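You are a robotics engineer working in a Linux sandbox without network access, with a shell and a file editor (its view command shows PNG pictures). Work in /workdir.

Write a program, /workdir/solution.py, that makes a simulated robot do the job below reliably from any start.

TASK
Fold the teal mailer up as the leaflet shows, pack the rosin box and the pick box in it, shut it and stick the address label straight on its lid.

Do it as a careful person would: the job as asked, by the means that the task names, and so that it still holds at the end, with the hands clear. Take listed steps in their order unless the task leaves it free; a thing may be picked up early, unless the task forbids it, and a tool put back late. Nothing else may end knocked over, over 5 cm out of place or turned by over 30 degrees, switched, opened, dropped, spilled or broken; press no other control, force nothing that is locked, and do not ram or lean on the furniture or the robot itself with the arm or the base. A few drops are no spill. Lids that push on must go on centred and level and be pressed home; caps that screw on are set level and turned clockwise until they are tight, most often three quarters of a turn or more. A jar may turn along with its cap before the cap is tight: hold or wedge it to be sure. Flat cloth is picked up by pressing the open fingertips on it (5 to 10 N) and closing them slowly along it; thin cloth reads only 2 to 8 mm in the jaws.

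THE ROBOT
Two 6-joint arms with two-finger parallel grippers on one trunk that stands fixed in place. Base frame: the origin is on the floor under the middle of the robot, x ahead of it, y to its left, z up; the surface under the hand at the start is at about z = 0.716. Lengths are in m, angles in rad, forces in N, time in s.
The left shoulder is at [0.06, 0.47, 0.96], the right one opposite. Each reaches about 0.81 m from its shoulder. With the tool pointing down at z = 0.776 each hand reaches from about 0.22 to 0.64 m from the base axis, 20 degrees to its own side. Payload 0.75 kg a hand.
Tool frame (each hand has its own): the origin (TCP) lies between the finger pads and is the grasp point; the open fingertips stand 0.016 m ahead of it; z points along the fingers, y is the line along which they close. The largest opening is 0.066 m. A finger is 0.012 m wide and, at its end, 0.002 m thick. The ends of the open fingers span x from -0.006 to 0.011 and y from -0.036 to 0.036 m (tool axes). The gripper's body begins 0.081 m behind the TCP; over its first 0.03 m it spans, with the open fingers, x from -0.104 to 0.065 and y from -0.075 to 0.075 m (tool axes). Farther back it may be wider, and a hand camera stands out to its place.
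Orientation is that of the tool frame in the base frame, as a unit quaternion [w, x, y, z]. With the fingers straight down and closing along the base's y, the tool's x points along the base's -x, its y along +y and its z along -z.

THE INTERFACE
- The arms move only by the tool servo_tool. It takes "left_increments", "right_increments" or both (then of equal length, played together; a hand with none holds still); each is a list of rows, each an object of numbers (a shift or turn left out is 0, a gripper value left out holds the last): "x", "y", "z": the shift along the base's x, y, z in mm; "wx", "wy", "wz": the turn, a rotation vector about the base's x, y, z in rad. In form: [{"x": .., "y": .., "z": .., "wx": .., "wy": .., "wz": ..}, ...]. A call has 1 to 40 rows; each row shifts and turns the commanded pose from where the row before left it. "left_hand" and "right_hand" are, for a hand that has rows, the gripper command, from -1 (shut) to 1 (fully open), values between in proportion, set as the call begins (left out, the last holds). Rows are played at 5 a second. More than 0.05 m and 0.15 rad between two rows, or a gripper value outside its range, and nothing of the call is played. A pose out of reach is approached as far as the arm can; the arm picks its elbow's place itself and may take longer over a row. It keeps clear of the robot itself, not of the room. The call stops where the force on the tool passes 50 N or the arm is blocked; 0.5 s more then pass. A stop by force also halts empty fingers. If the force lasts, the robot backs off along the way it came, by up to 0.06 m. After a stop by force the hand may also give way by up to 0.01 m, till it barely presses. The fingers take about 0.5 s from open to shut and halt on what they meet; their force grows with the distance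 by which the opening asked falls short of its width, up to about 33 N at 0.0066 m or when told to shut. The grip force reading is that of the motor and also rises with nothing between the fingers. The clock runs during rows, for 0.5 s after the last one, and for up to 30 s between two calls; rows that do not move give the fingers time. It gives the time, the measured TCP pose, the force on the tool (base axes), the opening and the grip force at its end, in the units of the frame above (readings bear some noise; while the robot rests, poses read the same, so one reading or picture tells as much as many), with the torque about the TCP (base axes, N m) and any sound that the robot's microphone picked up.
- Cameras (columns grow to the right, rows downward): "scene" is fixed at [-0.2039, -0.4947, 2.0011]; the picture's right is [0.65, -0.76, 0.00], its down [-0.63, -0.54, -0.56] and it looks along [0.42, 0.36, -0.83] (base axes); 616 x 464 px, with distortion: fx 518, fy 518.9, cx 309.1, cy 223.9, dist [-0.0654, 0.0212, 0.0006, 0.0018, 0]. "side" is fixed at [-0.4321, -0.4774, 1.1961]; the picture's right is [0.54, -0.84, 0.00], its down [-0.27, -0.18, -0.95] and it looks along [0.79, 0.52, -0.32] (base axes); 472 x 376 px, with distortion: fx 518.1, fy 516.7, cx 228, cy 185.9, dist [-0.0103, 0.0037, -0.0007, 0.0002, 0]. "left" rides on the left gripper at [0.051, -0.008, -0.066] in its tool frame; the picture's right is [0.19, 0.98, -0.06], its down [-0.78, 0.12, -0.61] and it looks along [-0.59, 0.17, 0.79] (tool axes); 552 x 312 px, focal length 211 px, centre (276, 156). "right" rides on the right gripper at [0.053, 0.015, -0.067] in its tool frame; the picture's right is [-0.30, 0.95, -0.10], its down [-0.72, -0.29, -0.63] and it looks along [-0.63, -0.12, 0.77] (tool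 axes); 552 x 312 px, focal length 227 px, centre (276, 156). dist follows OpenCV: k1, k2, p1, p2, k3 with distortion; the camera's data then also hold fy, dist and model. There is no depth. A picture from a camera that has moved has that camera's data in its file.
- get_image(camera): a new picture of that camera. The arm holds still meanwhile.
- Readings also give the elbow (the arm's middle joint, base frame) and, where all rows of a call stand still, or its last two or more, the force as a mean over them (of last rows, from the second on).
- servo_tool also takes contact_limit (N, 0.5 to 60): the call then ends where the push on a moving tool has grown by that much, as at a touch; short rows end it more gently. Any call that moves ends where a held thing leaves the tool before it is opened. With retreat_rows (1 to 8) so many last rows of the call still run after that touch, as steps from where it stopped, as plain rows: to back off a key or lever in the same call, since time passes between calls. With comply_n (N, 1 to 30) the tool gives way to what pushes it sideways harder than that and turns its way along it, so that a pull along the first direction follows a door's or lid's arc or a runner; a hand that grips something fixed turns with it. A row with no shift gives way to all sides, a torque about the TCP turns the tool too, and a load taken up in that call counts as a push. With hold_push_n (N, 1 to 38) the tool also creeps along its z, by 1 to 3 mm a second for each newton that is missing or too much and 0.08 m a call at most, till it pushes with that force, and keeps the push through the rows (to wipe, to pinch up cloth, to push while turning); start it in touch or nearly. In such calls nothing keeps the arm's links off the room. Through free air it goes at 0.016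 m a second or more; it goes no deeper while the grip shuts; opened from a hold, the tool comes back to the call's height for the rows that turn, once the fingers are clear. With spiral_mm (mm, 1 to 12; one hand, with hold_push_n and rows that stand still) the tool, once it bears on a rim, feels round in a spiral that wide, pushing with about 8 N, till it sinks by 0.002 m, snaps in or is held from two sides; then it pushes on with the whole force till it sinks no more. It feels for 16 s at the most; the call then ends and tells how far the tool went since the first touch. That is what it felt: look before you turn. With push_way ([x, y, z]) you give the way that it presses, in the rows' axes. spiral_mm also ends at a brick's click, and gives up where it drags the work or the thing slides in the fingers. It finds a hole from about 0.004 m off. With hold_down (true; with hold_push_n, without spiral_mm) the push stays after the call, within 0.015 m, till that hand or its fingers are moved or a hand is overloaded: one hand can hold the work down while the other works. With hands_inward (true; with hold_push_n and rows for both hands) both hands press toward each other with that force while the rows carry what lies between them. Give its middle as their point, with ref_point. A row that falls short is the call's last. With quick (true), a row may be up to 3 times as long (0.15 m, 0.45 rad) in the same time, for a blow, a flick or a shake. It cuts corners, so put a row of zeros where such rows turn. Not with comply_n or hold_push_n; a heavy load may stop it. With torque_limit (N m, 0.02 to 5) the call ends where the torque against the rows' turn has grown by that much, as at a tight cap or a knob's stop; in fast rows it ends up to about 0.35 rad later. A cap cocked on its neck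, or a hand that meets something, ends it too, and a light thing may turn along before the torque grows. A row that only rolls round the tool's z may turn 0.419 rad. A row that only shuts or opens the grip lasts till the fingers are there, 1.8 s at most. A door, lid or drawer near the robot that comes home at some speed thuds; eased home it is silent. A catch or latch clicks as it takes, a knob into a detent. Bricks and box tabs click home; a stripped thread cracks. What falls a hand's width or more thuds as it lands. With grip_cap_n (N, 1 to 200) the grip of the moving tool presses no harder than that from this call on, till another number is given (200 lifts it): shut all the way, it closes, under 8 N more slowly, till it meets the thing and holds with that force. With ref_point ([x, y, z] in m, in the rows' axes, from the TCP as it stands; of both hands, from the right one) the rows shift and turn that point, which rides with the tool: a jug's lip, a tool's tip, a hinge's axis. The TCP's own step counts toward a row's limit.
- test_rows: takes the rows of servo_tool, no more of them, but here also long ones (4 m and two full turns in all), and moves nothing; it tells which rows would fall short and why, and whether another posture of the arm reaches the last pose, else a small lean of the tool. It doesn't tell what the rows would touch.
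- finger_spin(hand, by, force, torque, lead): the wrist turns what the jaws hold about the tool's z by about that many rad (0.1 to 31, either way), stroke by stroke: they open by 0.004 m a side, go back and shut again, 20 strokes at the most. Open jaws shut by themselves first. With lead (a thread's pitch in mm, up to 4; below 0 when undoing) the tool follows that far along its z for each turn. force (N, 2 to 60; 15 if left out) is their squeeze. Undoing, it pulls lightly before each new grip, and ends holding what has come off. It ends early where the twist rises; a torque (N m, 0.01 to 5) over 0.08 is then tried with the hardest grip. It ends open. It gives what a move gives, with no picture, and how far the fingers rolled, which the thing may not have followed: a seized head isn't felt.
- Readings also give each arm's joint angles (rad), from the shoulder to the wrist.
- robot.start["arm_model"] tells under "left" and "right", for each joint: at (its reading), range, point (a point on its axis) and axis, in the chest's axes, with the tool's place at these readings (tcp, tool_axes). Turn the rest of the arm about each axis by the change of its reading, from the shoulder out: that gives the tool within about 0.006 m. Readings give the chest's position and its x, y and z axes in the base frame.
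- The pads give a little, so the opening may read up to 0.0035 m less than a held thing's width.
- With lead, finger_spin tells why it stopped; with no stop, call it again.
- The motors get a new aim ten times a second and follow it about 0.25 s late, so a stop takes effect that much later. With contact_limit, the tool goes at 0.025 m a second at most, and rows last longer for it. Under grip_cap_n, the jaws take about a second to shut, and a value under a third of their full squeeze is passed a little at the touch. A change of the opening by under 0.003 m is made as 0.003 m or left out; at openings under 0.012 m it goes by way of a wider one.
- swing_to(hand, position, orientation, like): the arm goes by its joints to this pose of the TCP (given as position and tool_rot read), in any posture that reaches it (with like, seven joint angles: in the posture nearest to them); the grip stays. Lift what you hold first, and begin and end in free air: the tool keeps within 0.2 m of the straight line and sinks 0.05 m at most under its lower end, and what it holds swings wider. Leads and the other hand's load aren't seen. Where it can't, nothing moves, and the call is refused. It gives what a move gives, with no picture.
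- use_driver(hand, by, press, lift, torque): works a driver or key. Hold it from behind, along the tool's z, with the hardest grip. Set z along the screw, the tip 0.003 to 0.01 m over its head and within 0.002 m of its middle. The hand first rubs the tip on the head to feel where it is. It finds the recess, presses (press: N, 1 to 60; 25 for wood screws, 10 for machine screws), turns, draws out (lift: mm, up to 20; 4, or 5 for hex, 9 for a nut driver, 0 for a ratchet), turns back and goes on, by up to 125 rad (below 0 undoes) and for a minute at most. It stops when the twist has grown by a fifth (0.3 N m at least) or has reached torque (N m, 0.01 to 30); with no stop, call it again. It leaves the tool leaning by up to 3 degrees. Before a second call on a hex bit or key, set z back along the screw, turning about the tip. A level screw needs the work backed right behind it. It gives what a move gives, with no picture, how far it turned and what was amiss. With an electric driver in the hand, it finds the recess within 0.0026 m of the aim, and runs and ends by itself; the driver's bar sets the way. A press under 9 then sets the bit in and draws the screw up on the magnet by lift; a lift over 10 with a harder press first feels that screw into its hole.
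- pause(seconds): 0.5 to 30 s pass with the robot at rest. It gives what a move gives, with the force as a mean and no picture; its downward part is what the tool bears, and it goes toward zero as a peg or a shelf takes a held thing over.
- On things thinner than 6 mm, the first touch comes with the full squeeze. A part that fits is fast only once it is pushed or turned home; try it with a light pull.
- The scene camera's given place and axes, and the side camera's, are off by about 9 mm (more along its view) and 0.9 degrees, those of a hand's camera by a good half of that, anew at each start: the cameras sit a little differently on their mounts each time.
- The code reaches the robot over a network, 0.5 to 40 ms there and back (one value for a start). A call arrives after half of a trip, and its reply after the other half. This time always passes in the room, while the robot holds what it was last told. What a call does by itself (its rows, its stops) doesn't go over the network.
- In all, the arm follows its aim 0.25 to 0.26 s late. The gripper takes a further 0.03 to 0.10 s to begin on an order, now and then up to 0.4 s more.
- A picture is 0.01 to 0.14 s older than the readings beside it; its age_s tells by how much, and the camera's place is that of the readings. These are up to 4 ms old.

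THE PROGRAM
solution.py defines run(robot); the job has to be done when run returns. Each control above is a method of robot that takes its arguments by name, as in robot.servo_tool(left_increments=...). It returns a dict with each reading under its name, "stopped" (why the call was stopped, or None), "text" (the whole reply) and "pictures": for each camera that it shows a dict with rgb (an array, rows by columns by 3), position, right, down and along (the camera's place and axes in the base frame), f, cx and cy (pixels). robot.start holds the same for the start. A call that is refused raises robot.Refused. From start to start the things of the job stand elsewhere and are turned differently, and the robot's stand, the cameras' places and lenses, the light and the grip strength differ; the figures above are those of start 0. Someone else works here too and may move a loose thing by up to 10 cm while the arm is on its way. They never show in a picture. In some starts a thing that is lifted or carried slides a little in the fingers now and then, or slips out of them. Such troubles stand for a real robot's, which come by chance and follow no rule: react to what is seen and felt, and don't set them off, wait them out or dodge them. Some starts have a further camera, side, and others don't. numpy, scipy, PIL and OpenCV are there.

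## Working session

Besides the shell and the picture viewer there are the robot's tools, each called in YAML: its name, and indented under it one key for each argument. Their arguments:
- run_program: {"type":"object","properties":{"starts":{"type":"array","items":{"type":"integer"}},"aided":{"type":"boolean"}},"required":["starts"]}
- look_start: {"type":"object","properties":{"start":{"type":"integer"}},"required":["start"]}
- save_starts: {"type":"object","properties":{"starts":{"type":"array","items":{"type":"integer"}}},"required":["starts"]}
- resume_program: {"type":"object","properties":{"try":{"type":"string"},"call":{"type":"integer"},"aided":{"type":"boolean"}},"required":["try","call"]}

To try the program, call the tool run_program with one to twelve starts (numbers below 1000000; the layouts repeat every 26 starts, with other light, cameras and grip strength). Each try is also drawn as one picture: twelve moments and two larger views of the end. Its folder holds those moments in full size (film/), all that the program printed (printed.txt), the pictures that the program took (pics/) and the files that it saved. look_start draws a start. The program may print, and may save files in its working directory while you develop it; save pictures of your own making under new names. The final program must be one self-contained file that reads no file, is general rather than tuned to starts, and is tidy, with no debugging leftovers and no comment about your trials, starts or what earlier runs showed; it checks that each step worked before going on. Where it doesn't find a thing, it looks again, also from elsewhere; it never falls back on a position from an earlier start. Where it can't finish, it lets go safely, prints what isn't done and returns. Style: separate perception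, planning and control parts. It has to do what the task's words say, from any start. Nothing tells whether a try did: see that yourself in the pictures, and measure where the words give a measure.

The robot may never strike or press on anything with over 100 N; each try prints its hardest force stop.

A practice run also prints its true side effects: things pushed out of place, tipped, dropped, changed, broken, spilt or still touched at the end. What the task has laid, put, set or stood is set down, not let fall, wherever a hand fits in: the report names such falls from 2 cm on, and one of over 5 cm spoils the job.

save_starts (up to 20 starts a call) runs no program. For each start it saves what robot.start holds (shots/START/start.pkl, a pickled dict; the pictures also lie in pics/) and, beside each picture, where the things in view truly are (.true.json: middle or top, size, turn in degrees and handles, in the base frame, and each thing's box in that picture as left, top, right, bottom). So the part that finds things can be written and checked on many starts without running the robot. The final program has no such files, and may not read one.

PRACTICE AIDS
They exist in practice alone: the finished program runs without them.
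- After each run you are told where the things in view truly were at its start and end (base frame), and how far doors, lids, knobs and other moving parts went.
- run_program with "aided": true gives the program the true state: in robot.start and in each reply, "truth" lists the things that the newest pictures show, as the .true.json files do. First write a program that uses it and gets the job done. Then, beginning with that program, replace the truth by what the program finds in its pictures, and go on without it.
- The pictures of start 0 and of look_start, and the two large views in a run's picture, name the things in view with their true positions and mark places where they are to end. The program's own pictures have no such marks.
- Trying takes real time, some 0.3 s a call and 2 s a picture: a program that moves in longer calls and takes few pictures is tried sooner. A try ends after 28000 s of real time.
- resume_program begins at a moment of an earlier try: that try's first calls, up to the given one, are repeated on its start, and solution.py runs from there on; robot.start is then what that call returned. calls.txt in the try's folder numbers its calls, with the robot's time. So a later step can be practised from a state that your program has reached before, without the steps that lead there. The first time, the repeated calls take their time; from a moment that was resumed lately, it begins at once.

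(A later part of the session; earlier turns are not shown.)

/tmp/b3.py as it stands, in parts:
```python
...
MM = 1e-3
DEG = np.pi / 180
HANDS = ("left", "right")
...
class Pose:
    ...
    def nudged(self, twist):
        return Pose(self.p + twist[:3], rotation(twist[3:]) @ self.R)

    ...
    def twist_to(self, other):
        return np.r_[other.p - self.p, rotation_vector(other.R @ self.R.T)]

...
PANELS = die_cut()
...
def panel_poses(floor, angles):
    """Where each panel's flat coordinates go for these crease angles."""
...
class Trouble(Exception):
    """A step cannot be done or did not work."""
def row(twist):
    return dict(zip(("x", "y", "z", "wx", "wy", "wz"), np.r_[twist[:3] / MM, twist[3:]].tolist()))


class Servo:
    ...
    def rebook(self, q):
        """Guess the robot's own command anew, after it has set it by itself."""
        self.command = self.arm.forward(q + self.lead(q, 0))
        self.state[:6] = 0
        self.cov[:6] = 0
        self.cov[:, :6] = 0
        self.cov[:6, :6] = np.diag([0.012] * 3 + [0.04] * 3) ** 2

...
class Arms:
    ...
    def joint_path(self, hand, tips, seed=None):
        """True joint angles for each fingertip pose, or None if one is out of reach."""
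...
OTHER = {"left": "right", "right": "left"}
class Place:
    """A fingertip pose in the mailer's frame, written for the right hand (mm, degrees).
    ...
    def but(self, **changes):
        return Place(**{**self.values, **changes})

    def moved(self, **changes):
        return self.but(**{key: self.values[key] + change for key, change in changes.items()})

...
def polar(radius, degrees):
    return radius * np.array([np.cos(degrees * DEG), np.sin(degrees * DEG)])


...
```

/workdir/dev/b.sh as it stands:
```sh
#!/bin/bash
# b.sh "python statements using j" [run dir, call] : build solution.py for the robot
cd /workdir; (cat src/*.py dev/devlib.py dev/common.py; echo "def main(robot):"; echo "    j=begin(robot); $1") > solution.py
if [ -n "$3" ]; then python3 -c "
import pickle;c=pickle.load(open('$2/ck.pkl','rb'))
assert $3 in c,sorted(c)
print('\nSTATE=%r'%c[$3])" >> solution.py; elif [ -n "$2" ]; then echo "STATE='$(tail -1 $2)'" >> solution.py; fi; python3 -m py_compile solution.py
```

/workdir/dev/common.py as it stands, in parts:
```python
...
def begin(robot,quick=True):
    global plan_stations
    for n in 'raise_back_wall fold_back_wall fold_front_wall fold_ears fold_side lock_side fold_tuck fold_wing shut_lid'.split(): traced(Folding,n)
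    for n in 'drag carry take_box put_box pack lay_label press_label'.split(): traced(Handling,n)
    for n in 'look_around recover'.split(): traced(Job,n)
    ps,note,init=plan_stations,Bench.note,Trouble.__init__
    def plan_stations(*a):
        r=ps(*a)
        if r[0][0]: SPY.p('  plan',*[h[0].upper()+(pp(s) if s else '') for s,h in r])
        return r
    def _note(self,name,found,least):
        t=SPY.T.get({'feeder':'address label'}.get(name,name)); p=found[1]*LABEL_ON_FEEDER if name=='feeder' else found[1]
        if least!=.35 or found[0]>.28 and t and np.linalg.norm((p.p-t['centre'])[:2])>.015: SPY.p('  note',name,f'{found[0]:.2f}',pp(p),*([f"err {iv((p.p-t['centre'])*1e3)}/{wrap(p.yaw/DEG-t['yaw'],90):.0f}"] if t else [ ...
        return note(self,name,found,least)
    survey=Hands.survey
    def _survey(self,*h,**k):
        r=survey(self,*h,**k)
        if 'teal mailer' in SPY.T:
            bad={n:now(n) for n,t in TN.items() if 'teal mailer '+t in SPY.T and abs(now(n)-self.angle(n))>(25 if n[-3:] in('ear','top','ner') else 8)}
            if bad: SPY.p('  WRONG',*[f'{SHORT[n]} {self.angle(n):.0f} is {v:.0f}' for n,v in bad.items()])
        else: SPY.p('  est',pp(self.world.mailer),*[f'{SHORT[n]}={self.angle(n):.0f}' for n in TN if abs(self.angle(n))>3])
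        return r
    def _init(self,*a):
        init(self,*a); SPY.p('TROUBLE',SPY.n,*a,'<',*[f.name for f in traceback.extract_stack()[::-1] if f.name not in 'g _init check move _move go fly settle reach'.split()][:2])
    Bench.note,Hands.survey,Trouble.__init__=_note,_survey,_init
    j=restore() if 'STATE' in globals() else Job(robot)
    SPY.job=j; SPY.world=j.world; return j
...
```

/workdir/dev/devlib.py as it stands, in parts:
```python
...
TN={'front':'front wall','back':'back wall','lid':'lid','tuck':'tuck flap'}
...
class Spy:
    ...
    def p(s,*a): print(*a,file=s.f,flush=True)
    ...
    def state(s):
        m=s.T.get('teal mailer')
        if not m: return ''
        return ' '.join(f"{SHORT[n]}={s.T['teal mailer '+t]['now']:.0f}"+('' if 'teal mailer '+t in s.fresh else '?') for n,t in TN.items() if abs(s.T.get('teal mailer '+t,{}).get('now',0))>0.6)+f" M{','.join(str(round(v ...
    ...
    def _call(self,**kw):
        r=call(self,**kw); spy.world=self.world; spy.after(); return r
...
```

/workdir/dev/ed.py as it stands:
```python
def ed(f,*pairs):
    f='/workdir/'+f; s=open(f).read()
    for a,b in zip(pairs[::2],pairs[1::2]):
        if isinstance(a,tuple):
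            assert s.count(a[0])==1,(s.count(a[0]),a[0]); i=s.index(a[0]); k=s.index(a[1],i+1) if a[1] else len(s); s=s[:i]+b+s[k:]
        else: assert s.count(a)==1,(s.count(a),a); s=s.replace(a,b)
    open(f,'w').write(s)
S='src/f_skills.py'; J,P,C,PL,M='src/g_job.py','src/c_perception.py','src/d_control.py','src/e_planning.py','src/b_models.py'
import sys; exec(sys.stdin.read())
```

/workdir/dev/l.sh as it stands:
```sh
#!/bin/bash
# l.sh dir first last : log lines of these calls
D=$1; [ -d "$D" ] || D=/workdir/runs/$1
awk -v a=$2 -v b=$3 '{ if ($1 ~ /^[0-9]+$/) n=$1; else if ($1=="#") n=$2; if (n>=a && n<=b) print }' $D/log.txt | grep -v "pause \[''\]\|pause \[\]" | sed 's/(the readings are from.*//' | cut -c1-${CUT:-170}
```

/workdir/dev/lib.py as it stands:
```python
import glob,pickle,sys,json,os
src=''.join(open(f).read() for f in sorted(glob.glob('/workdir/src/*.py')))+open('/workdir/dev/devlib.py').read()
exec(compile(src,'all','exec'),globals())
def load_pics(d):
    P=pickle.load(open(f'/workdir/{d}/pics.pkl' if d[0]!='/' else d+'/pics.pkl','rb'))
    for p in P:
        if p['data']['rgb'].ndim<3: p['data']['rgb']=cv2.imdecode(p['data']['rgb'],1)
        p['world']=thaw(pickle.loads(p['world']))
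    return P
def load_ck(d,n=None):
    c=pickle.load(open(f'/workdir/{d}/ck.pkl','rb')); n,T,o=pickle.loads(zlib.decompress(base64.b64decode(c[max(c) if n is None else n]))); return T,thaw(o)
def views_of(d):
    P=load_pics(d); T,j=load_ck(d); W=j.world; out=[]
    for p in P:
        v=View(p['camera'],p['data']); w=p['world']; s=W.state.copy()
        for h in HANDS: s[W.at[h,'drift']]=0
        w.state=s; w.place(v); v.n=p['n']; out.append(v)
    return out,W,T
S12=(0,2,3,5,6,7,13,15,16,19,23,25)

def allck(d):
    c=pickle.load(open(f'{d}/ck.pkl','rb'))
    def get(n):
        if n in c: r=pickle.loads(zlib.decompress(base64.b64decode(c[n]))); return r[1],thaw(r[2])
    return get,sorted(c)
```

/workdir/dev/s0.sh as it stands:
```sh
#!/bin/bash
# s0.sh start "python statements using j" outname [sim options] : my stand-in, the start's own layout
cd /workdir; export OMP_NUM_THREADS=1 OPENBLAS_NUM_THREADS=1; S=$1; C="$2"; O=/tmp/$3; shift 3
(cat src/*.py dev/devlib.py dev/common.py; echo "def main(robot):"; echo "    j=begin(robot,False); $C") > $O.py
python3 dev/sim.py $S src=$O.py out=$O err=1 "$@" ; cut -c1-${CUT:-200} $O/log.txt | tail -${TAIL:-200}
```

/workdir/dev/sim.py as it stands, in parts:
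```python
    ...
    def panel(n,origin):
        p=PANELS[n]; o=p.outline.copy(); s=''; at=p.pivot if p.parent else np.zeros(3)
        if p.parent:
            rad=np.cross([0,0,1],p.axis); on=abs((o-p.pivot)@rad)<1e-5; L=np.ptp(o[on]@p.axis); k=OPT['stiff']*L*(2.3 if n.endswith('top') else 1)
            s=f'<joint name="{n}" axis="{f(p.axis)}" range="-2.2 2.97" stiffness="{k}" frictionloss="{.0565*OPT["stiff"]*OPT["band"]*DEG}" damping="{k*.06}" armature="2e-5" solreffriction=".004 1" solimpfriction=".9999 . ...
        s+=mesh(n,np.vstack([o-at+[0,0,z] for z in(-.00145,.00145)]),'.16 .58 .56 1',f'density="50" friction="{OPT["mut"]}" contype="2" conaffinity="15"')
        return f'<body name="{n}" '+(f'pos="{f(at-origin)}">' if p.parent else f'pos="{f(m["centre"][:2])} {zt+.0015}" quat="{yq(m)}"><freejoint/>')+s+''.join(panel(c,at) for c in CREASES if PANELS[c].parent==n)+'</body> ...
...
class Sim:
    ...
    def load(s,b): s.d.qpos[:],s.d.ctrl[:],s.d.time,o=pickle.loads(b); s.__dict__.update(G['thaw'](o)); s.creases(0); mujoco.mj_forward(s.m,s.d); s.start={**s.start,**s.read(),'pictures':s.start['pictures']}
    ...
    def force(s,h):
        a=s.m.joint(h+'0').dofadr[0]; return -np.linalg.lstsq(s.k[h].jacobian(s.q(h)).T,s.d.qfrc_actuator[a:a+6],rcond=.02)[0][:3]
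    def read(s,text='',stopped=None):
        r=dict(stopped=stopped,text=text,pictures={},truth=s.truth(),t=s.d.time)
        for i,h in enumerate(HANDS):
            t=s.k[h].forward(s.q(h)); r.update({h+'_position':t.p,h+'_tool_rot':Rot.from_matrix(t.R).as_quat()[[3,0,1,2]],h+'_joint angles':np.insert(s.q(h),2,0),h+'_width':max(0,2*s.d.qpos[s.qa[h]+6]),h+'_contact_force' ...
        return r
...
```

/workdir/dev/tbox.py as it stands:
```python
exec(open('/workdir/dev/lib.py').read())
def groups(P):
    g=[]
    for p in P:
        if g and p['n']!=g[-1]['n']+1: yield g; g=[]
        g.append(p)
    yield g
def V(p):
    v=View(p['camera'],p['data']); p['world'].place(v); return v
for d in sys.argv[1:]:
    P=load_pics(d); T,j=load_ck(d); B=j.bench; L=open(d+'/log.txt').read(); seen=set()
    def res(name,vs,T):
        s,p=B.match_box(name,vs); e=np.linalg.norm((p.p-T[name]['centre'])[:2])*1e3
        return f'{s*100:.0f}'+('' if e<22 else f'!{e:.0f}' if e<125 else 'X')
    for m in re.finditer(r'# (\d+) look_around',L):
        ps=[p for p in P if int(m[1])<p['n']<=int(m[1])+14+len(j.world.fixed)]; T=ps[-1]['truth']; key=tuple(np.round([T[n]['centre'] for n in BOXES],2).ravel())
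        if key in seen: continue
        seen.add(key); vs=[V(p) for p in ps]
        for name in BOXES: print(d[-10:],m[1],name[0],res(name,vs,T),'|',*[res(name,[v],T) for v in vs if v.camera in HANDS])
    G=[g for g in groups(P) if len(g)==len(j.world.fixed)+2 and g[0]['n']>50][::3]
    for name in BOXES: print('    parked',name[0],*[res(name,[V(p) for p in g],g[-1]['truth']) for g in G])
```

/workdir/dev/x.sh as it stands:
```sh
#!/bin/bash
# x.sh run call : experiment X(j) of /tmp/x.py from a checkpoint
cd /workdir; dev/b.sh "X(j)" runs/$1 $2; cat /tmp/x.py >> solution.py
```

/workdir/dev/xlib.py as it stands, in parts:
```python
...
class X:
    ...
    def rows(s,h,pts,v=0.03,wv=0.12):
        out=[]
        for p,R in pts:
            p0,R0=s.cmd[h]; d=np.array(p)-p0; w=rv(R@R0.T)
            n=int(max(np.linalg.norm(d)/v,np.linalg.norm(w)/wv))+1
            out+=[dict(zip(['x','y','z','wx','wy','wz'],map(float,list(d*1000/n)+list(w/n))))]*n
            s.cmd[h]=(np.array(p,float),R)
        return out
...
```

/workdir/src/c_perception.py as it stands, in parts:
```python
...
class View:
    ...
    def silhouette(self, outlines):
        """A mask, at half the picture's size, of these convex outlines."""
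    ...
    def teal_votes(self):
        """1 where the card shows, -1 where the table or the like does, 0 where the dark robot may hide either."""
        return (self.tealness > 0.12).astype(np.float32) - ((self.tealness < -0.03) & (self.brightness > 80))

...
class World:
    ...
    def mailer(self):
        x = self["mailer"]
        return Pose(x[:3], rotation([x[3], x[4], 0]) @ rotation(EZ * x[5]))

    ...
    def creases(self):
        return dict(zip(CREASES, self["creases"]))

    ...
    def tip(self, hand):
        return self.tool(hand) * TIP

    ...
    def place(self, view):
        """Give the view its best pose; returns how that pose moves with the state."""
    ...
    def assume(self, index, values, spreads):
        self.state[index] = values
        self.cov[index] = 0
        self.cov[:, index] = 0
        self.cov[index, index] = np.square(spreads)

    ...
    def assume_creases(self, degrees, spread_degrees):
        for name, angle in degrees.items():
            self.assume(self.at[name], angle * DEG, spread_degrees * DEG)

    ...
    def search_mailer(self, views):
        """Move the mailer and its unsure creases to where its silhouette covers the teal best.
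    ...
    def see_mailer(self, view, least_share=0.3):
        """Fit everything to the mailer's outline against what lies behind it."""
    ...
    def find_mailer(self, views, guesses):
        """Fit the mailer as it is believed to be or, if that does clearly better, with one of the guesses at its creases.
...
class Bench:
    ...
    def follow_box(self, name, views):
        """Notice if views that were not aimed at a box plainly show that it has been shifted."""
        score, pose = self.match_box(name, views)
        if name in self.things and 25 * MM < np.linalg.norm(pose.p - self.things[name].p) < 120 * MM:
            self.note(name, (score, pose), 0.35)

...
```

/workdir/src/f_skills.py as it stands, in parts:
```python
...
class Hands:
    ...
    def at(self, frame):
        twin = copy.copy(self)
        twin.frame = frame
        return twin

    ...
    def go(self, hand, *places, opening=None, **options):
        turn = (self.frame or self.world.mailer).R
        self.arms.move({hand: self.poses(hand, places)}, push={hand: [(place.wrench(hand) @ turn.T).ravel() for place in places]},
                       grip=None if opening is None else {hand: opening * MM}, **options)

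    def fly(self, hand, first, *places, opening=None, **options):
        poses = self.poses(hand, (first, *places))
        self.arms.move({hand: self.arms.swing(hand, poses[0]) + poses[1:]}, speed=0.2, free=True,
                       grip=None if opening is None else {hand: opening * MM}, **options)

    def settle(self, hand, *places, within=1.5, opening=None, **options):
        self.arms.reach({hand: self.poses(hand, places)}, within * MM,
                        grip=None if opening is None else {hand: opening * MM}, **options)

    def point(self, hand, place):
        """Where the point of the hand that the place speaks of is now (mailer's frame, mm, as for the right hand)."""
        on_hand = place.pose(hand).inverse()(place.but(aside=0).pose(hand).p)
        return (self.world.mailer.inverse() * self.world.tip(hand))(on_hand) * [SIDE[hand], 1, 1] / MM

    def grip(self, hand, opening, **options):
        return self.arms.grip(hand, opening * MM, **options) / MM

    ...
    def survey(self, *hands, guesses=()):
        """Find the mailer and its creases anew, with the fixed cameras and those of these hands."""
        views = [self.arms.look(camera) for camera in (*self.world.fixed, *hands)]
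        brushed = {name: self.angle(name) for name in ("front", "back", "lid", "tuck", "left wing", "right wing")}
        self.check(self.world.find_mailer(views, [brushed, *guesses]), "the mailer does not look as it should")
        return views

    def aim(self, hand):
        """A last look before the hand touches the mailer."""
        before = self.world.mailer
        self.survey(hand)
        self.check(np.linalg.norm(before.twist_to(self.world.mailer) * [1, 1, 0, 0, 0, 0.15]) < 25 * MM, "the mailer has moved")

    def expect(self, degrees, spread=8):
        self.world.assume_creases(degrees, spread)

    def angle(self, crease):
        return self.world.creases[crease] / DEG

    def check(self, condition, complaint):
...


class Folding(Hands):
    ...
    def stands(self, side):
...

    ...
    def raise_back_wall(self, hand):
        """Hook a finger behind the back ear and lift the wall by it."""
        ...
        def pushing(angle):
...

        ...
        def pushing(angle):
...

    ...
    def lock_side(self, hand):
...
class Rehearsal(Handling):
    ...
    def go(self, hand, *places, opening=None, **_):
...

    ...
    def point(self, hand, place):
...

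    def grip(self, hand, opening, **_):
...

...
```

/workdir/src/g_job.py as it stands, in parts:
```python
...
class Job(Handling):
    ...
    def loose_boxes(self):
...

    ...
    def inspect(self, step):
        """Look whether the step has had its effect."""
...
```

```bash
cd /workdir && cat > dev/thyp.py <<'EOF'
exec(open('/workdir/dev/tbox.py').read().split('for d in')[0])
import copy
MAIN=[n for n in TN if n[-3:] not in('top',)]
STEPS=[{'back':41},{'back':90},{'front':89}]+[{f'{s} front ear':94,f'{s} back ear':94} for s in HANDS]+[{f'{s} {p}':90 for p in('outer','top','inner')} for s in HANDS]+[{'tuck':87},{'right wing':94},{'left wing':94},{'lid':91}]
R=[]
for d in sys.argv[2:]:
    P=load_pics(d); nf=len(P[0]['world'].fixed); seen=set()
    for g in groups(P):
        if len(g)!=nf+2 or g[0]['n']<50: continue
        T=g[-1]['truth']; tr={n:T.get('teal mailer '+t,{}).get('now',0) for n,t in TN.items()}; key=tuple(int(v//30) for v in np.abs(list(tr.values())))
        if key in seen: continue
        seen.add(key); vs=[V(p) for p in g]
        k=next((i for i,s in enumerate(STEPS) if any(tr[n]<a*.75 for n,a in s.items())),len(STEPS))
        for s in STEPS[max(k-1,0):k+1]:
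            w0=copy.deepcopy(g[-1]['world']); w0.assume_creases({n:v for n,v in tr.items() if abs(w0.creases[n]/DEG-v)>12},3); w0.assume_creases(s,4); a=lambda n:w0.creases[n]/DEG
            br={n:a(n) for n in ['front']*int(a('front')>35)+['back','lid','tuck','left wing','right wing']*int(a('back')>15)}; rows=[]
            for guess in [{},br]+[{**br,**{n:v*sh for n,v in s.items()}} for sh in(.05,.55)]:
                w=copy.deepcopy(w0); w.assume_creases(guess,12); w.search_mailer(vs); good,sought=np.sum([w.see_mailer(v) for v in vs],0)
                po=panel_poses(w.mailer,w.creases); ol=[po[n](p.outline) for n,p in PANELS.items()]; sil=0
                for v in vs: w.place(v); sil+=(v.teal_votes[::2,::2]/(np.sum(v.teal_votes>0)/4+500))[v.silhouette(ol)>0].sum()
                rows.append((good,sought,sil/len(vs),max(abs(w.creases[n]/DEG-tr[n])/(3 if n[-3:] in('ear','ner') else 1) for n in MAIN)))
            R.append((d[-7:],g[0]['n'],list(s)[0],tr[list(s)[0]],np.array(rows)))
pickle.dump(R,open(sys.argv[1],'wb'))
EOF
export OMP_NUM_THREADS=1 OPENBLAS_NUM_THREADS=1; time (python3 dev/thyp.py /tmp/h1.pkl runs/059_start{2,6,23} runs/058_start3 & python3 dev/thyp.py /tmp/h2.pkl runs/059_start{7,13} runs/058_start20; wait)
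cat > /tmp/ev.py <<'EOF'
import pickle,numpy as np
R=pickle.load(open('/tmp/h1.pkl','rb'))+pickle.load(open('/tmp/h2.pkl','rb')); print(len(R))
pen=np.array([0,1,1,1])
for name,f in {'old':lambda r:(1-.05*pen)*r[:,0]-r[:,1]/3,'sil':lambda r:r[:,2]-.005*pen,**{f'mix{k}':(lambda r,k=k:(1-.05*pen)*r[:,0]-r[:,1]/3+k*r[:,2]) for k in(1000,2000,4000)}}.items():
    e=[(r[4][f(r[4]).argmax(),3],r) for r in R]; print(name,np.mean([x[0] for x in e]).round(1),*[f'[{r[0][-2:]} {r[1]} {r[2]}={r[3]:.0f} err {x:.0f} best {r[4][:,3].min():.0f}]' for x,r in e if x>11])
EOF
python3 /tmp/ev.py
```

```text
101
old 5.5 [t6 341 left front ear=-8 err 37 best 2] [t6 590 right front ear=94 err 30 best 3] [t6 590 left outer=51 err 12 best 12] [t6 641 right front ear=94 err 30 best 2] [23 252 right front ear=-12 err 21 best 6] [t3 132 front=0 err 29 best 29] [t7 198 front=0 err 15 best 15] [t7 274 left front ear=-20 err 38 best 8] [t7 301 right front ear=-20 err 38 best 8] [t7 389 left outer=90 err 18 best 5]
sil 5.4 [t6 341 left front ear=-8 err 37 best 2] [t6 401 right front ear=-7 err 36 best 6] [t6 590 left outer=51 err 40 best 12] [23 252 right front ear=-12 err 21 best 6] [t3 132 front=0 err 29 best 29] [t3 188 right front ear=-22 err 24 best 9] [t7 198 front=0 err 15 best 15] [t7 389 left outer=90 err 17 best 5] [20 168 left front ear=-15 err 37 best 4]
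mix1000 5.0 [t6 341 left front ear=-8 err 37 best 2] [t6 590 right front ear=94 err 30 best 3] [t6 590 left outer=51 err 12 best 12] [23 252 right front ear=-12 err 21 best 6] [t3 132 front=0 err 29 best 29] [t3 188 right front ear=-22 err 24 best 9] [t7 198 front=0 err 15 best 15] [t7 274 left front ear=-20 err 24 best 8] [t7 389 left outer=90 err 18 best 5]
mix2000 5.0 [t6 341 left front ear=-8 err 37 best 2] [t6 590 right front ear=94 err 30 best 3] [t6 590 left outer=51 err 12 best 12] [23 252 right front ear=-12 err 21 best 6] [t3 132 front=0 err 29 best 29] [t3 188 right front ear=-22 err 24 best 9] [t7 198 front=0 err 15 best 15] [t7 274 left front ear=-20 err 24 best 8] [t7 389 left outer=90 err 18 best 5]
mix4000 4.8 [t6 341 left front ear=-8 err 37 best 2] [t6 590 right front ear=94 err 30 best 3] [t6 590 left outer=51 err 12 best 12] [23 252 right front ear=-12 err 21 best 6] [t3 132 front=0 err 29 best 29] [t3 188 right front ear=-22 err 24 best 9] [t7 198 front=0 err 15 best 15] [t7 389 left outer=90 err 18 best 5]
real	3m10.599s
user	6m14.421s
sys	0m0.648s
```

```bash
cd /workdir && python3 dev/ed.py <<'EOF'
ed(C,('    def _take_over(self','    def joint_path(self'),'''    def force(self, hand):
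        return np.linalg.norm(self.reading[hand + "_contact_force"])

    def _take_over(self, moving, overloaded):
        """After a stop both commands are the measured poses: book that, and restore an idle hand's."""
        wanted = {hand: servo.command for hand, servo in self.servos.items()}
        for hand in HANDS if self.reading["stopped"] else moving:
            self.servos[hand].rebook(self.world.joints[hand])
        for hand, servo in self.servos.items():
            if hand not in moving and self.reading["stopped"]:
                owed = servo.command.twist_to(wanted[hand]) * (0.7 if hand == overloaded else 1)
                servo.command = servo.command.nudged(owed)
                if not self._call(**{hand + "_increments": [row(owed / 4)] * 4}):
                    self._take_over(HANDS, None)

''',
('            slipped = re.search','        if free:'),'''            stop = re.search(r"stopped in row (\\d+) \\((\\w+) hand\\)", self.reading["text"])
            harmless = stop and (stop[2] not in paths or "held thing left" in self.reading["text"] and not carrying)
            self._take_over(paths, stop and stop[2])
            if not harmless:
                raise Trouble("a move was cut short")
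            done, free = done + int(stop[1]), False
''')
ed(P,('    def search_mailer(self','    def see_mailer(self'),'''    def cover(self, views):
        """The votes for and against teal inside the mailer's silhouette; all the teal in a picture counts about 1."""
        poses = panel_poses(self.mailer, self.creases)
        outlines = [poses[name](panel.outline) for name, panel in PANELS.items()]
        return np.concatenate([view.teal_shares[view.silhouette(outlines) > 0] for view in views])

    def search_mailer(self, views):
        """Move the mailer and its unsure creases to where its silhouette covers the teal best."""
        spreads = np.sqrt(np.diag(self.cov))
        unsure = [i for i in self.at["creases"] if spreads[i] > 5 * DEG]
        index = np.r_[self.at["mailer"][[0, 1, 5]], unsure].astype(int)
        scale, expected = np.r_[0.03, 0.03, 0.15, spreads[unsure]], self.state[index]

        def worth(offsets):
            self.state[index] = expected + offsets * scale
            self.state[unsure] = self.state[unsure].clip(-45 * DEG, 105 * DEG)
            return self.cover(views).sum() - 0.004 * np.log1p(offsets ** 2).sum()

        shifts = np.linspace(-4, 4, 7)
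        best = max((np.r_[x, y, np.zeros(len(index) - 2)] for x in shifts for y in shifts), key=worth)
        for steps in ((0.5, 1, 2, 3, 4), (0.5, 1, 2), (0.25, 0.5, 1, 2, 3), (0.15, 0.4), (0.08, 0.25), (0.05, 0.15)):
            for way in np.eye(len(index)):
                best = max((best + step * way for step in np.r_[0, steps, np.negative(steps)]), key=worth)
        worth(best)
        self.assume(index, self.state[index], np.r_[7 * MM, 7 * MM, 0.04, np.full(len(unsure), 4.9 * DEG)])

''',
('            teal = self.search_mailer(views)','class Chart'),'''            self.place_all(views)
            self.search_mailer(views)
            good, sought = np.sum([self.see_mailer(view) for view in views], axis=0)
            teal = self.cover(self.place_all(views)).sum() / len(views)
            trials.append(((0.95 if guess else 1) * good - sought / 3 + 4000 * teal, self.state, self.cov))
        _, self.state, self.cov = max(trials, key=lambda trial: trial[0])
        votes = self.cover(self.place_all(views))
        return votes[votes > 0].sum() > 0.7 * np.abs(votes).sum()


''',
'''    # ---- what changes it''','''    def place_all(self, views):
        for view in views:
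            self.place(view)
        return views

    # ---- what changes it''',
'''    @cached_property
    def chroma(self):''','''    @cached_property
    def teal_shares(self):
        return self.teal_votes[::2, ::2] / (np.sum(self.teal_votes > 0) / 4 + 500)

    @cached_property
    def chroma(self):''',
'''            view.matches = pixels[keep], normals[keep], offsets, found, owners[keep]
''','')
ed(S,('        brushed = {name','        return views'),'''        raised = ["front"] if self.angle("front") > 45 else []
        raised += ["back", "lid", "tuck", "left wing", "right wing"] if self.angle("back") > 15 else []
        guesses = [{name: self.angle(name) for name in raised} | guess for guess in ({}, *guesses)]
        self.check(self.world.find_mailer(views, list(filter(None, guesses))), "the mailer does not look as it should")
''',
('        self.go(hand, place, place.but(press=10), speed=0.04)','    def unhold'),'''        press = 10
        self.go(hand, place, place.but(press=press), speed=0.04)
        for _ in range(2):
            press += (HOLD_FORCE - self.force(hand)) / 2.5
            self.go(hand, place.but(press=press))

''',
'''HOLD_FLOOR = Place''','''HOLD_FORCE = 38     # as the robot reads it, with the joints' friction
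HOLD_FLOOR = Place''',
'''    def wait(self, seconds):''','''    def force(self, hand):
        return self.arms.force(hand)

    def wait(self, seconds):''',
'''    def clicks(self):
        return 0
''','''    def force(self, hand):
        return HOLD_FORCE

    def clicks(self):
        return 0
''',
('    def pinch_up(self','    def raise_back_wall'),'''    def pinch(self, hand, pivot, lean, way):
        """One finger presses at the pivot, the other bites a flat flap's edge and lifts it. Returns whether it held."""
        def leaning(angle, opening=66, press=0):
            return pivot.but(**{lean: way * angle}, press=press, aside=np.sign(pivot.values["aside"]) * opening / 2)

        self.fly(hand, pivot.moved(z=100), pivot.moved(z=30), opening=66)
        self.aim(hand)
        self.settle(hand, pivot.moved(z=5))
        self.go(hand, pivot, pivot.but(press=16), speed=0.03)
        card = self.point(hand, pivot)[2]
        self.go(hand, leaning(-4.2, press=16))
        table = self.point(hand, leaning(0, -66))[2]
        level = np.clip((table - card) / 66 / DEG, -3.2, -2) + 0.2
        self.go(hand, leaning(level, press=15), leaning(level, press=19))
        self.grip(hand, BITE, grip_cap_n=9)
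        self.go(hand, *[leaning(level + lift, 61, 19 + 2 * lift) for lift in (0.2, 0.4, 0.6, 0.8, 1, 1.2)])
        opening = self.grip(hand, BITE)
        pivot = pivot.moved(**{"y": -3 * way} if lean == "fore" else {"x": -3})
        self.go(hand, *[leaning(angle, opening, 20) for angle in (1, 5, 9, 13, 18)])
        opening = self.grip(hand, BITE)
        self.go(hand, leaning(18, press=8), leaning(18), leaning(18).moved(z=5), leaning(18).moved(z=60), opening=66, grip_cap_n=200)
        return BITE + 1.2 < opening < 64.5

    def pinch_up(self, *how):
        """Raise a flat flap by the few degrees that let a finger under it."""
        for _ in range(3):
            if self.pinch(*how):
                break

''',
('        if self.angle("front") < 10:','        reach, height = polar(61, raised)'),'''        if self.angle("front") < 45:
            self.expect({"front": 1}, 2)
            self.pinch_up(hand, Place(99, -51.3, 1.5, aside=33), "fore", -1)
            self.expect({"front": 6}, 4)
        raised = min(self.angle("front"), 70)
''',
('        self.go(hand, *map(pushing, range(75, 166, 10))','        self.go(hand, *map(pushing, range(165, 94'),'''        self.go(hand, *map(pushing, range(75, 136, 10)), speed=0.1, opening=44)
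        self.go(hand, *map(pushing, range(140, 166, 5)), *[pushing(165).but(press=press) for press in (1, 2, 3, 4)])
        self.wait(12)
''',
'''        if self.angle(hand + " inner") < 12:
''','''        if self.angle(hand + " inner") < 45:
''',
'''        self.go(hand, top, top.moved(z=20), top.moved(x=80, z=50), top.moved(x=150, y=-30, z=70))
''','''        self.go(hand, top, top.moved(z=20), top.moved(x=80, z=50), top.moved(x=150, y=-30, z=70))
        self.expect({hand + " outer": 50, hand + " top": 53, hand + " inner": 36})

    def square_front(self, hand):
        """Nudge the front wall upright: if it leans out, its ears' corners prop up the side walls' tops."""
        nudge = Place(35, -53, 50, out=10, fore=10, aside=-22)
        self.fly(hand, nudge.but(x=120, y=-75, z=125), nudge.but(y=-78, z=90), nudge.but(y=-78), opening=44)
        self.go(hand, nudge, nudge, nudge.but(y=-70), speed=0.04)
        self.go(hand, nudge.but(y=-72, z=90), nudge.but(x=120, y=-70, z=125))
''',
'''            self.aim(hand)
        self.lock_side(hand)
''','''            self.aim(hand)
        if not self.stands(OTHER[hand]):
            self.square_front(hand)
        self.lock_side(hand)
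''')
EOF
cat > /tmp/x.py <<'EOF'
def X(j,h='left'):
    j.raise_back_wall(h)
EOF
grep -m1 "raise_back" runs/059_start2/log.txt;  dev/x.sh 059_start2 120
```

```text
# 120 raise_back_wall left
```

```bash
cd /workdir && python3 dev/ed.py <<'EOF'
ed(S,'''HOLD_FORCE = 38 ''','''BITE = 56           # an opening (mm) a little short of a flap's length, so that a finger that slips stops soon
HOLD_FORCE = 38 ''')
ed(J,('# What shows that a step worked','class Job'),'''# What shows that a step worked: the degrees at which its creases usually rest and by how much they may fall short,
# the number of tabs that have clicked home by then, and the box that is in the mailer.
# A step that was cut short is done again, unless it can be done only once and has worked all the same.
Step = namedtuple("Step", "words work hands creases short clicks box once", defaults=({}, 0, 0, None, False))


''',
'{"back": 41}, 16)','{"back": 41}, 16, once=True)',
'{"front": 89}, 14)','{"front": 89}, 11)',
'''20, clicks) for side, clicks in zip(HANDS, (2, 4))],''','''20, clicks, once=True)
              for side, clicks in zip(HANDS, (2, 4))],''',
'box=name) for name','box=name, once=True) for name',
('        for hand in sorted(HANDS, key','            tip = self.world.tip(hand)'),'''        order = sorted(HANDS, key=lambda hand: np.linalg.norm(self.arms.push[hand]))
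        for hand in order:
''',
('    def inspect(self, step)','        for name, angle in step.creases.items():\n            self.check'),'''    def inspect(self, step):
        """Look whether the step has had its effect. Gives the pictures."""
        self.expect(step.creases, 4)
        doubtful = step.creases and not 0 < step.clicks <= self.clicks()
        views = self.survey(*HANDS, guesses=[{name: share * angle for name, angle in step.creases.items()}
                                             for share in (0.05, 0.55) if doubtful])
''',
'''f"the {step.box} is not in the mailer")
''','''f"the {step.box} is not in the mailer")
        return views
''',
'''Returns whether the step has had its effect anyway."""''','''Returns whether the step can count as done."""''',
'''        return bool(step.creases or step.box)
''','''        return step.once
''',
'''                self.inspect(steps[0])
                break
''','''                views = self.inspect(steps[0])
                for name in set(self.loose_boxes()) - {steps[0].box}:
                    self.bench.follow_box(name, views)
                break
''')
ed(J,'''        order = sorted(HANDS, key=lambda hand: np.linalg.norm(self.arms.push[hand]))
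        for hand in order:
''','''        for hand in sorted(HANDS, key=self.force):
''')
EOF
sed -i "s/fold_side lock_side/fold_side pinch square_front lock_side/" dev/common.py; dev/x.sh 059_start2 120
```

```text
(no output)
```

resume_program:
  try: "059_start2"
  call: 120
  aided: true

```text
start 2: the program ran to its end; ended at 304 s after 49 calls; force stops 0; side effects: none; picture: runs/062_start2/film.png
truly, at the start (base frame, m): teal mailer middle [0.346, -0.091, 0.73], turned -128.0 degrees; rosin box middle [0.319, 0.278, 0.74], turned -120.0 degrees; teal mailer inside top [0.349, -0.094, 0.732], turned -128.0 degrees; pick box middle [0.414, 0.218, 0.738], turned -131.0 degrees; address label middle [0.234, -0.382, 0.804], turned -88.0 degrees; teal mailer right back ear middle [0.342, -0.233, 0.73], turned to 0.0 degrees (shut 90.0, open 0.0); teal mailer right lid wing middle [0.415, -0.278, 0.73], turned to 0.0 degrees (shut 90.0, open 0.0); teal mailer right outer wall middle [0.269, -0.19, 0.73], turned to -0.0 degrees (shut 90.0, open 0.0); teal mailer back wall middle [0.413, -0.144, 0.73], turned to -0.0 degrees (shut 90.0, open 0.0); teal mailer right wall top middle [0.248, -0.217, 0.73], turned to 0.0 degrees (shut 90.0, open 0.0); label feeder middle [0.274, -0.38, 0.766], turned -88.0 degrees; teal mailer lid middle [0.48, -0.195, 0.73], turned to -0.0 degrees (shut 90.0, open 0.0); teal mailer right inner wall middle [0.227, -0.244, 0.73], turned to 0.0 degrees (shut 90.0, open 0.0); teal mailer left front ear middle [0.35, 0.05, 0.73], turned to -0.0 degrees (shut 90.0, open 0.0); teal mailer front wall middle [0.279, -0.039, 0.73], turned to 0.0 degrees (shut 90.0, open 0.0); teal mailer right front ear middle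 [0.21, -0.129, 0.73], turned to -0.0 degrees (shut 90.0, open 0.0)
truly, at the end (base frame, m): teal mailer middle [0.346, -0.053, 0.73], turned -89.0 degrees; rosin box middle [0.287, 0.345, 0.74], turned -119.0 degrees; teal mailer inside top [0.35, -0.053, 0.732], turned -89.0 degrees; pick box middle [0.413, 0.358, 0.738], turned -131.0 degrees; address label middle [0.234, -0.382, 0.804], turned -88.0 degrees; label feeder middle [0.274, -0.38, 0.766], turned -88.0 degrees; teal mailer left inner wall middle [0.342, 0.141, 0.73], turned to 0.0 degrees (shut 90.0, open 0.0); teal mailer right inner wall middle [0.35, -0.248, 0.73], turned to -0.0 degrees (shut 90.0, open 0.0); teal mailer left wall top middle [0.343, 0.106, 0.73], turned to 0.2 degrees (shut 90.0, open 0.0); teal mailer right wall top middle [0.349, -0.213, 0.73], turned to 0.1 degrees (shut 90.0, open 0.0); teal mailer left front ear middle [0.26, 0.059, 0.73], turned to 0.2 degrees (shut 90.0, open 0.0); teal mailer right front ear middle [0.264, -0.169, 0.73], turned to 0.0 degrees (shut 90.0, open 0.0); teal mailer left outer wall middle [0.344, 0.071, 0.73], turned to 0.0 degrees (shut 90.0, open 0.0); teal mailer right outer wall middle [0.349, -0.178, 0.73], turned to 0.0 degrees (shut 90.0, open 0.0); teal mailer left back ear middle [0.42, 0.062, 0.75], turned to 3.9 degrees (shut 90.0, open 0.0); teal mailer right back ear middle [0.426, -0.166, 0.749], turned to 0.0 degrees (shut 90.0, open 0.0)
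truly, parts that move: teal mailer right back ear turns from 90 (shut) to 0 (open) degrees: 0 at the start, 0 to 0.1 on the way, 0 at the end; teal mailer right lid wing turns from 90 (shut) to 0 (open) degrees: 0 at the start, 0 to 0 on the way, -0 at the end; teal mailer right outer wall turns from 90 (shut) to 0 (open) degrees: -0 at the start, -0 to -0 on the way, 0 at the end; teal mailer back wall turns from 90 (shut) to 0 (open) degrees: -0 at the start, -0 to 83.7 on the way, 39 at the end; teal mailer right wall top turns from 90 (shut) to 0 (open) degrees: 0 at the start, 0 to 0.1 on the way, 0.1 at the end; teal mailer lid turns from 90 (shut) to 0 (open) degrees: -0 at the start, -0 to 0.2 on the way, 0.1 at the end; teal mailer right inner wall turns from 90 (shut) to 0 (open) degrees: 0 at the start, 0 to 0 on the way, -0 at the end; teal mailer left front ear turns from 90 (shut) to 0 (open) degrees: -0 at the start, -0 to 0.2 on the way, 0.2 at the end
```

```bash
cd /workdir && R=$(ls runs | tail -1); CUT=130 dev/l.sh $R 0 9999 | grep -v "tight\|snap"
```

```text
# 120 raise_back_wall left
# 120 pinch left fore
121 L -108,84,30 e-2,-1,-1 w66.0 | M354,-60,730/-92 R287,345,740/-119 P413,358,738/-131 A234,-382,804/-88
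  see 596/782 err 2,1/-0.1
125 L -105,83,8 |
126 L -105,84,7 |
127 L -105,85,1 F4,4,20 |
128 L -105,85,0 e1,1,1 F-9,-10,14 w65.1 |
129 L -105,85,0 F5,7,26 w66.0 |
130 L -105,83,0 F-4,-3,28 w62.1 |
131 L -105,83,0 w61.2 | back=1
132 L -105,83,0 |
133 L -109,76,10 e-3,-2,-1 F9,8,10 w55.2 | M351,-58,730/-91
134 L -109,76,10 e-3,-2,-1 F10,9,9 |
135 L -106,79,72 w66.0 | M350,-57,730/-91
# 135 pinch left fore
136 L -106,84,30 |
  see 606/788 err 2,1/0.6
140 L -105,84,8 |
141 L -105,83,5 |
142 L -106,84,7 |
143 L -107,83,1 F2,2,24 |
144 L -106,84,0 F-12,-12,16 w64.8 |
145 L -106,84,-1 F2,2,27 w65.4 |
146 L -106,84,-1 F1,2,28 w64.5 |
147 L -106,83,0 w62.4 | back=1 LBE=1
148 L -106,83,0 |
149 L -110,78,11 e-4,0,-1 F8,9,9 w60.6 | back=18 LBE=12 M348,-55,730/-90
150 L -110,78,11 e-4,0,-1 F8,8,10 |
151 L -103,79,73 e3,-1,2 w65.7 | back=2 M347,-55,732/-90/tilt2
152 L -109,88,37 e-2,-4,-5 w53.7 |
153 R 42,-17,14 e2,-2,-1 w60.0 |
154 R 42,-17,5 e2,-2,0 F-3,1,19 | M347,-55,730/-90
155 R 42,-17,5 e2,-2,0 F7,-12,35 |
156 R 42,-16,5 e2,-1,0 F11,-13,38 |
  see 539/785 err 2,1/0.6
160 L -106,93,5 |
161 L -108,91,3 e-1,-2,-2 |
162 L -105,95,7 e2,3,2 |
163 L -108,91,4 |
164 L -108,33,47 e-3,3,2 | back=83 LBE=16 LW=-2 M346,-54,730/-89
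166 L -175,32,121 | back=39 LBE=4 LW=-1
167 L -225,-72,148 w65.7 | M346,-53,730/-89
168 R 47,-15,103 e2,0,-2 |
169 R 226,-72,149 w66.0 |
```

```bash
cd /workdir && python3 dev/ed.py <<'EOF'
ed(S,'(1, 5, 9, 13, 18)','(1, 5, 10, 16, 22)','leaning(18, press=8), leaning(18), leaning(18).moved(z=5), leaning(18).moved(z=60)','leaning(22, press=8), leaning(22), leaning(22).moved(z=5), leaning(22).moved(z=60)')
EOF
TAIL=2000 dev/s0.sh 3 "j.prepare();steps(j,13)" a3 | grep -E "^#|TROUBLE|WRONG|EXC|limit|Trace|Error" | cut -c1-120 | awk '{printf "%s; ", $0}'
```

```text
TROUBLE 5 the left hand cannot reach where it has to go < swing tour; TROUBLE 7 the left hand cannot reach where it has to go < swing tour; # 39 look_around; # 55 take_box left pick box; # 66 put_box left 430,360/138; # 71 take_box left rosin box; # 82 put_box left 270,344/56; # 87 drag 385,20/-90; # 98 raise_back_wall right; # 98 pinch right fore; # 115 pinch right fore; # 129 pinch right fore;   WRONG back -0 is 12; # 162 fold_back_wall right; # 181 drag 385,0/-90; # 192 fold_front_wall left; # 192 pinch left fore; TROUBLE 205 a move was cut short < pinch pinch_up; # 205 recover;   WRONG front 80 is 0 back 104 is 90 lid 29 is 1 tuck -8 is -0 LW 63 is -4; # 213 look_around;   WRONG front 90 is 0 back 104 is 90 lid 29 is 1 LW 63 is -4; # 235 drag 385,20/-90; TROUBLE 246 the mailer does not look as it should < survey _survey; # 246 recover; TROUBLE 254 the mailer does not look as it should < survey _survey; # 254 look_around;   WRONG front 80 is -20 back 102 is 93 lid 25 is 0 tuck 86 is -0 LW 78 is -0 RW -3 is 5; # 276 drag 385,20/-90;   WRONG front 76 is -19 back 102 is 91 lid 27 is 0 tuck 78 is -0 LW 78 is -0; # 287 fold_front_wall right;   WRONG front 77 is -35 back 103 is 93 lid 25 is 1 tuck 39 is -0 LW 75 is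 0; TROUBLE 295 the mailer has moved < aim fold_front_wall; # 295 recover; TROUBLE 303 the mailer does not look as it should < survey _survey; # 303 look_around;   WRONG front 75 is -22 lid 30 is 0 tuck 73 is -0 LW 73 is 0; TROUBLE 325 the front crease is at 75 degrees < inspect recover; # 325 fold_front_wall left; TROUBLE 328 a move was cut short < hold fold_front_wall; # 328 recover; TROUBLE 336 the mailer does not look as it should < survey _survey; # 336 look_around;   WRONG front 79 is -22 lid 35 is 1 tuck 77 is -0 LW 76 is 0 RW 13 is 5; # 358 fold_front_wall left; TROUBLE 361 a move was cut short < hold fold_front_wall; EXC Trouble('a move was cut short') steps>do_next_step>g>fold_front_wall>hold>fly>_move>move; 
```

```bash
cd /workdir && CUT=120 dev/l.sh /tmp/a3 105 116 | grep -v tight; CUT=140 dev/l.sh /tmp/a3 196 213 | grep -v tight
```

```text
105 R 107,84,5 |
106 R 105,85,8 |
107 R 106,84,1 F0,1,21 | {R:RO19}
108 R 106,85,1 e0,0,2 F12,-15,17 | M381,1,725/-90 {R:RO15 R:table13}
109 R 106,85,0 F-2,3,23 | M381,1,724/-90 {R:RO21 R:table20}
110 R 106,83,0 F-1,1,24 w61.5 | RBE=1 RO=1 M381,1,725/-90/tilt1 {R:RBE8 R:RO30 R:table3}
111 R 106,84,1 e0,2,0 F-10,12,13 w59.6 | back=3 M381,1,724/-90 {R:RBE9 R:RO27}
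112 R 106,84,1 e0,2,0 F-8,9,14 w58.8 | {R:RBE10 R:RO20}
113 R 106,82,12 e0,6,0 F-11,14,9 w56.8 | back=24 RFE=1 RBE=6 RO=1 M380,0,726/-90/tilt1 {R:RBE12 R:RO16}
114 R 107,82,12 e1,6,0 F-10,13,9 | M379,0,726/-89/tilt1 {R:RBE9 R:RO11}
115 R 105,79,77 e-1,1,3 w66.0 | back=7 M378,1,731/-91/tilt7 {R:RO7}
# 115 pinch right fore
116 R 107,84,29 e1,-1,-2 | M378,1,732/-91/tilt7
  see 574/725 err -2,2/-0.1 back-7
197 L -99,-84,6 |
198 L -100,-85,1 F0,1,20 | LBE=-9 {L:LO15}
199 L -99,-85,1 F9,7,12 | RBE=-9 {L:LO22 L:table17}
200 L -100,-85,0 F0,-1,23 | LO=2 M380,-2,727/-90/tilt1 {L:LO29 L:table14}
201 L -100,-84,0 F0,0,22 w61.3 | M380,-2,727/-90/tilt2 {L:LFE9 L:LO21}
202 L -100,-84,1 e-1,-2,0 F-7,-6,27 w60.0 | front=2 LO=1 M380,-1,726/-90/tilt1 {L:LFE9 L:LO29}
203 L -100,-84,1 e-1,-3,0 F-7,-6,27 w59.3 | M381,-1,726/-89/tilt1 {L:LFE10 L:LO22}
204 L -99,-85,6 e0,-9,-6 w56.8 | front=11 M381,-1,724/-89 FORCE STOP {L:LFE12 L:LO31}
205 R 224,-68,153 | M382,-1,724/-89 {L:LFE5 L:LO1}
TROUBLE 205 a move was cut short < pinch pinch_up
# 205 recover
206 L -98,-72,91 w66.0 | LO=2 M379,-2,768/-90/tilt48 {L:LFE6 L:LO5}
207 L -301,-76,258 | back=90 lid=1 LFE=-2 LBE=-6 LO=3 RBE=-6 M344,36,785/-87/tilt91 {L:LFE4 L:LO4}
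208 R 240,-83,239 e0,-1,3 | LW=-4 M344,36,784/-87/tilt91
209 R 300,-82,266 e0,-1,6 |
  see 102/1017 117/1255 396/1186 err 58,1/-0.1 front+80 back+14 lid+28 tuck-8 LW+68
  WRONG front 80 is 0 back 104 is 90 lid 29 is 1 tuck -8 is -0 LW 63 is -4
# 213 look_around
```

```bash
cd /workdir && python3 dev/ed.py <<'EOF'
ed(S,'BITE = 56  ','BITE = 57.5',
('        self.go(hand, *[leaning(level + lift','        self.go(hand, leaning(22, press=8)'),'''        lifting = [leaning(level + lift, 61, 19 + lift) for lift in (0.3, 0.6, 0.9, 1.2)]
        pivot = pivot.moved(**{"y": -3 * way} if lean == "fore" else {"x": -3})
        self.go(hand, *lifting, *[leaning(angle, 61, 20) for angle in (1, 5, 10, 16, 22)])
        opening = self.grip(hand, BITE)
''','BITE + 1.2 < opening','BITE + 0.7 < opening')
EOF
cat > dev/f.sh <<'EOF'
#!/bin/bash
# filter a log on stdin to one line of events
grep -E "^#|TROUBLE|WRONG|EXC|limit|STOP|Trace|Error" | grep -v "swing tour" | sed 's/^# //; s/ left/ L/; s/ right/ R/' | cut -c1-${CUT:-110} | head -${HEAD:-60} | awk '{printf "%s; ", $0} END {print ""}'
EOF
chmod +x dev/f.sh; (TAIL=2000 dev/s0.sh 3 "j.prepare();steps(j,13)" a3 | dev/f.sh > /tmp/o1 & TAIL=2000 dev/s0.sh 14 "j.prepare();steps(j,13)" a14 | dev/f.sh > /tmp/o2; wait; cat /tmp/o1 /tmp/o2)
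```

```text
39 look_around; 55 take_box L pick box; 66 put_box L 430,360/138; 71 take_box L rosin box; 82 put_box L 270,344/56; 87 drag 385,20/-90; 98 raise_back_wall R; 98 pinch R fore; 113 pinch R fore; 125 pinch R fore;   WRONG back -0 is 12; 159 fold_back_wall L; 178 drag 385,0/-90; 189 fold_front_wall L; 189 pinch L fore; 201 pinch L fore; 213 pinch L fore;   WRONG front 2 is 16; 246 fold_ears L; 274 fold_ears R; 302 fold_side L; 302 pinch L out; 314 pinch L out; 326 pinch L out; 354 square_front L; 357 lock_side L; 363 L -90,-1,42 e5,2,16 w15.0 | LFE=90 LBE=90 LO=91 LT=88 LI=93 RO=3 RT=3 M392,-7,730/-89/tilt3 click, click F; 364 R 148,0,4 | LT=90 LI=91 RO=4 RT=2 M392,-7,730/-89/tilt4 FORCE STOP {L:LI31 L:LO37 R:RO34}; TROUBLE 364 a move was cut short < lock_side fold_side; 364 recover;   WRONG LT 60 is 90 LI 37 is 90; 372 look_around; 394 drag 385,0/-90; 405 fold_side R; 405 pinch R out; 417 pinch R out; 429 pinch R out; 457 lock_side R; 463 R 88,-3,39 e-7,0,13 w16.4 | LO=91 LT=96 LI=85 RO=91 RT=89 RI=93 M397,22,728/-84/tilt2 click, click FORCE S; 464 L -74,-12,68 | LO=90 LT=91 LI=89 RT=90 RI=92 M396,22,729/-84/tilt3 FORCE STOP {L:LT30 R:RI31 R:RO36}; TROUBLE 464 a move was cut short < lock_side fold_side; 464 recover;   WRONG RT 57 is 90 RI 36 is 90; 472 look_around; 494 pack L pick box; 494 take_box L pick box; 513 put_box L 399,-3/-85; 525 pack L rosin box; 525 take_box L rosin box; 541 put_box L 394,52/-85; 553 fold_tuck L; 574 fold_wing R; 595 fold_wing L; 616 shut_lid L;   WRONG tuck 87 is 96; TROUBLE 634 the lid crease is at 84 degrees < inspect do_next_step; 634 recover;   WRONG tuck 87 is 97; 642 look_around;   WRONG tuck 87 is 98; 
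43 look_around; 59 take_box L pick box; 70 put_box L 478,360/116; 75 take_box L rosin box; 86 put_box L 350,360/51; 91 drag 408,-2/-94; 102 drag 385,20/-90; 113 drag 385,20/-90; 124 raise_back_wall R; 124 pinch R fore; 139 pinch R fore; 151 pinch R fore; 183 fold_back_wall R; 202 drag 385,0/-90; 213 fold_front_wall R; 213 pinch R fore; 225 pinch R fore;   WRONG front 1 is 9; 237 pinch R fore;   WRONG front 1 is 15; 270 fold_ears L; 298 fold_ears R; 326 fold_side L; 326 pinch L out; 338 pinch L out; 350 pinch L out; 378 square_front L; 381 lock_side L; 387 L -91,0,42 e4,2,16 w15.0 | LFE=90 LBE=90 LO=91 LT=88 LI=93 RO=3 M397,0,722/-89/tilt3 click, click FORCE ST; 388 R 146,-1,5 | LT=90 LI=91 RT=2 M397,0,723/-89/tilt3 FORCE STOP {L:LI32 L:LO36 R:RO38}; TROUBLE 388 a move was cut short < lock_side fold_side; 388 recover;   WRONG LT 58 is 90 LI 36 is 90; 396 look_around; 418 fold_side R; 418 pinch R out; 430 pinch R out; 442 pinch R out; 470 lock_side R; 476 R 87,-2,38 e-8,0,12 w16.7 | LO=91 LT=96 LI=85 RO=91 RT=89 RI=93 M405,15,721/-82/tilt2 click, click FORCE S; 477 L -74,-13,67 | LO=90 LT=91 LI=89 RT=90 RI=92 M405,15,722/-82/tilt3 FORCE STOP {L:LT37 R:RI32 R:RO38}; TROUBLE 477 a move was cut short < lock_side fold_side; 477 recover;   WRONG RT 56 is 90 RI 36 is 90; 485 look_around; 507 pack L pick box; 507 take_box L pick box; 526 put_box L 407,-13/-82; 538 pack L rosin box; 538 take_box L rosin box; 554 put_box L 399,43/-82; 566 fold_tuck L; 587 fold_wing R; 608 fold_wing L; 629 shut_lid L;   WRONG tuck 88 is 96; TROUBLE 647 the lid crease is at 83 degrees < inspect do_next_step; 647 recover;   WRONG tuck 88 is 97; 655 look_around; 
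```

```bash
cd /workdir && dev/b.sh "j.work()"
```

```text
(no output)
```

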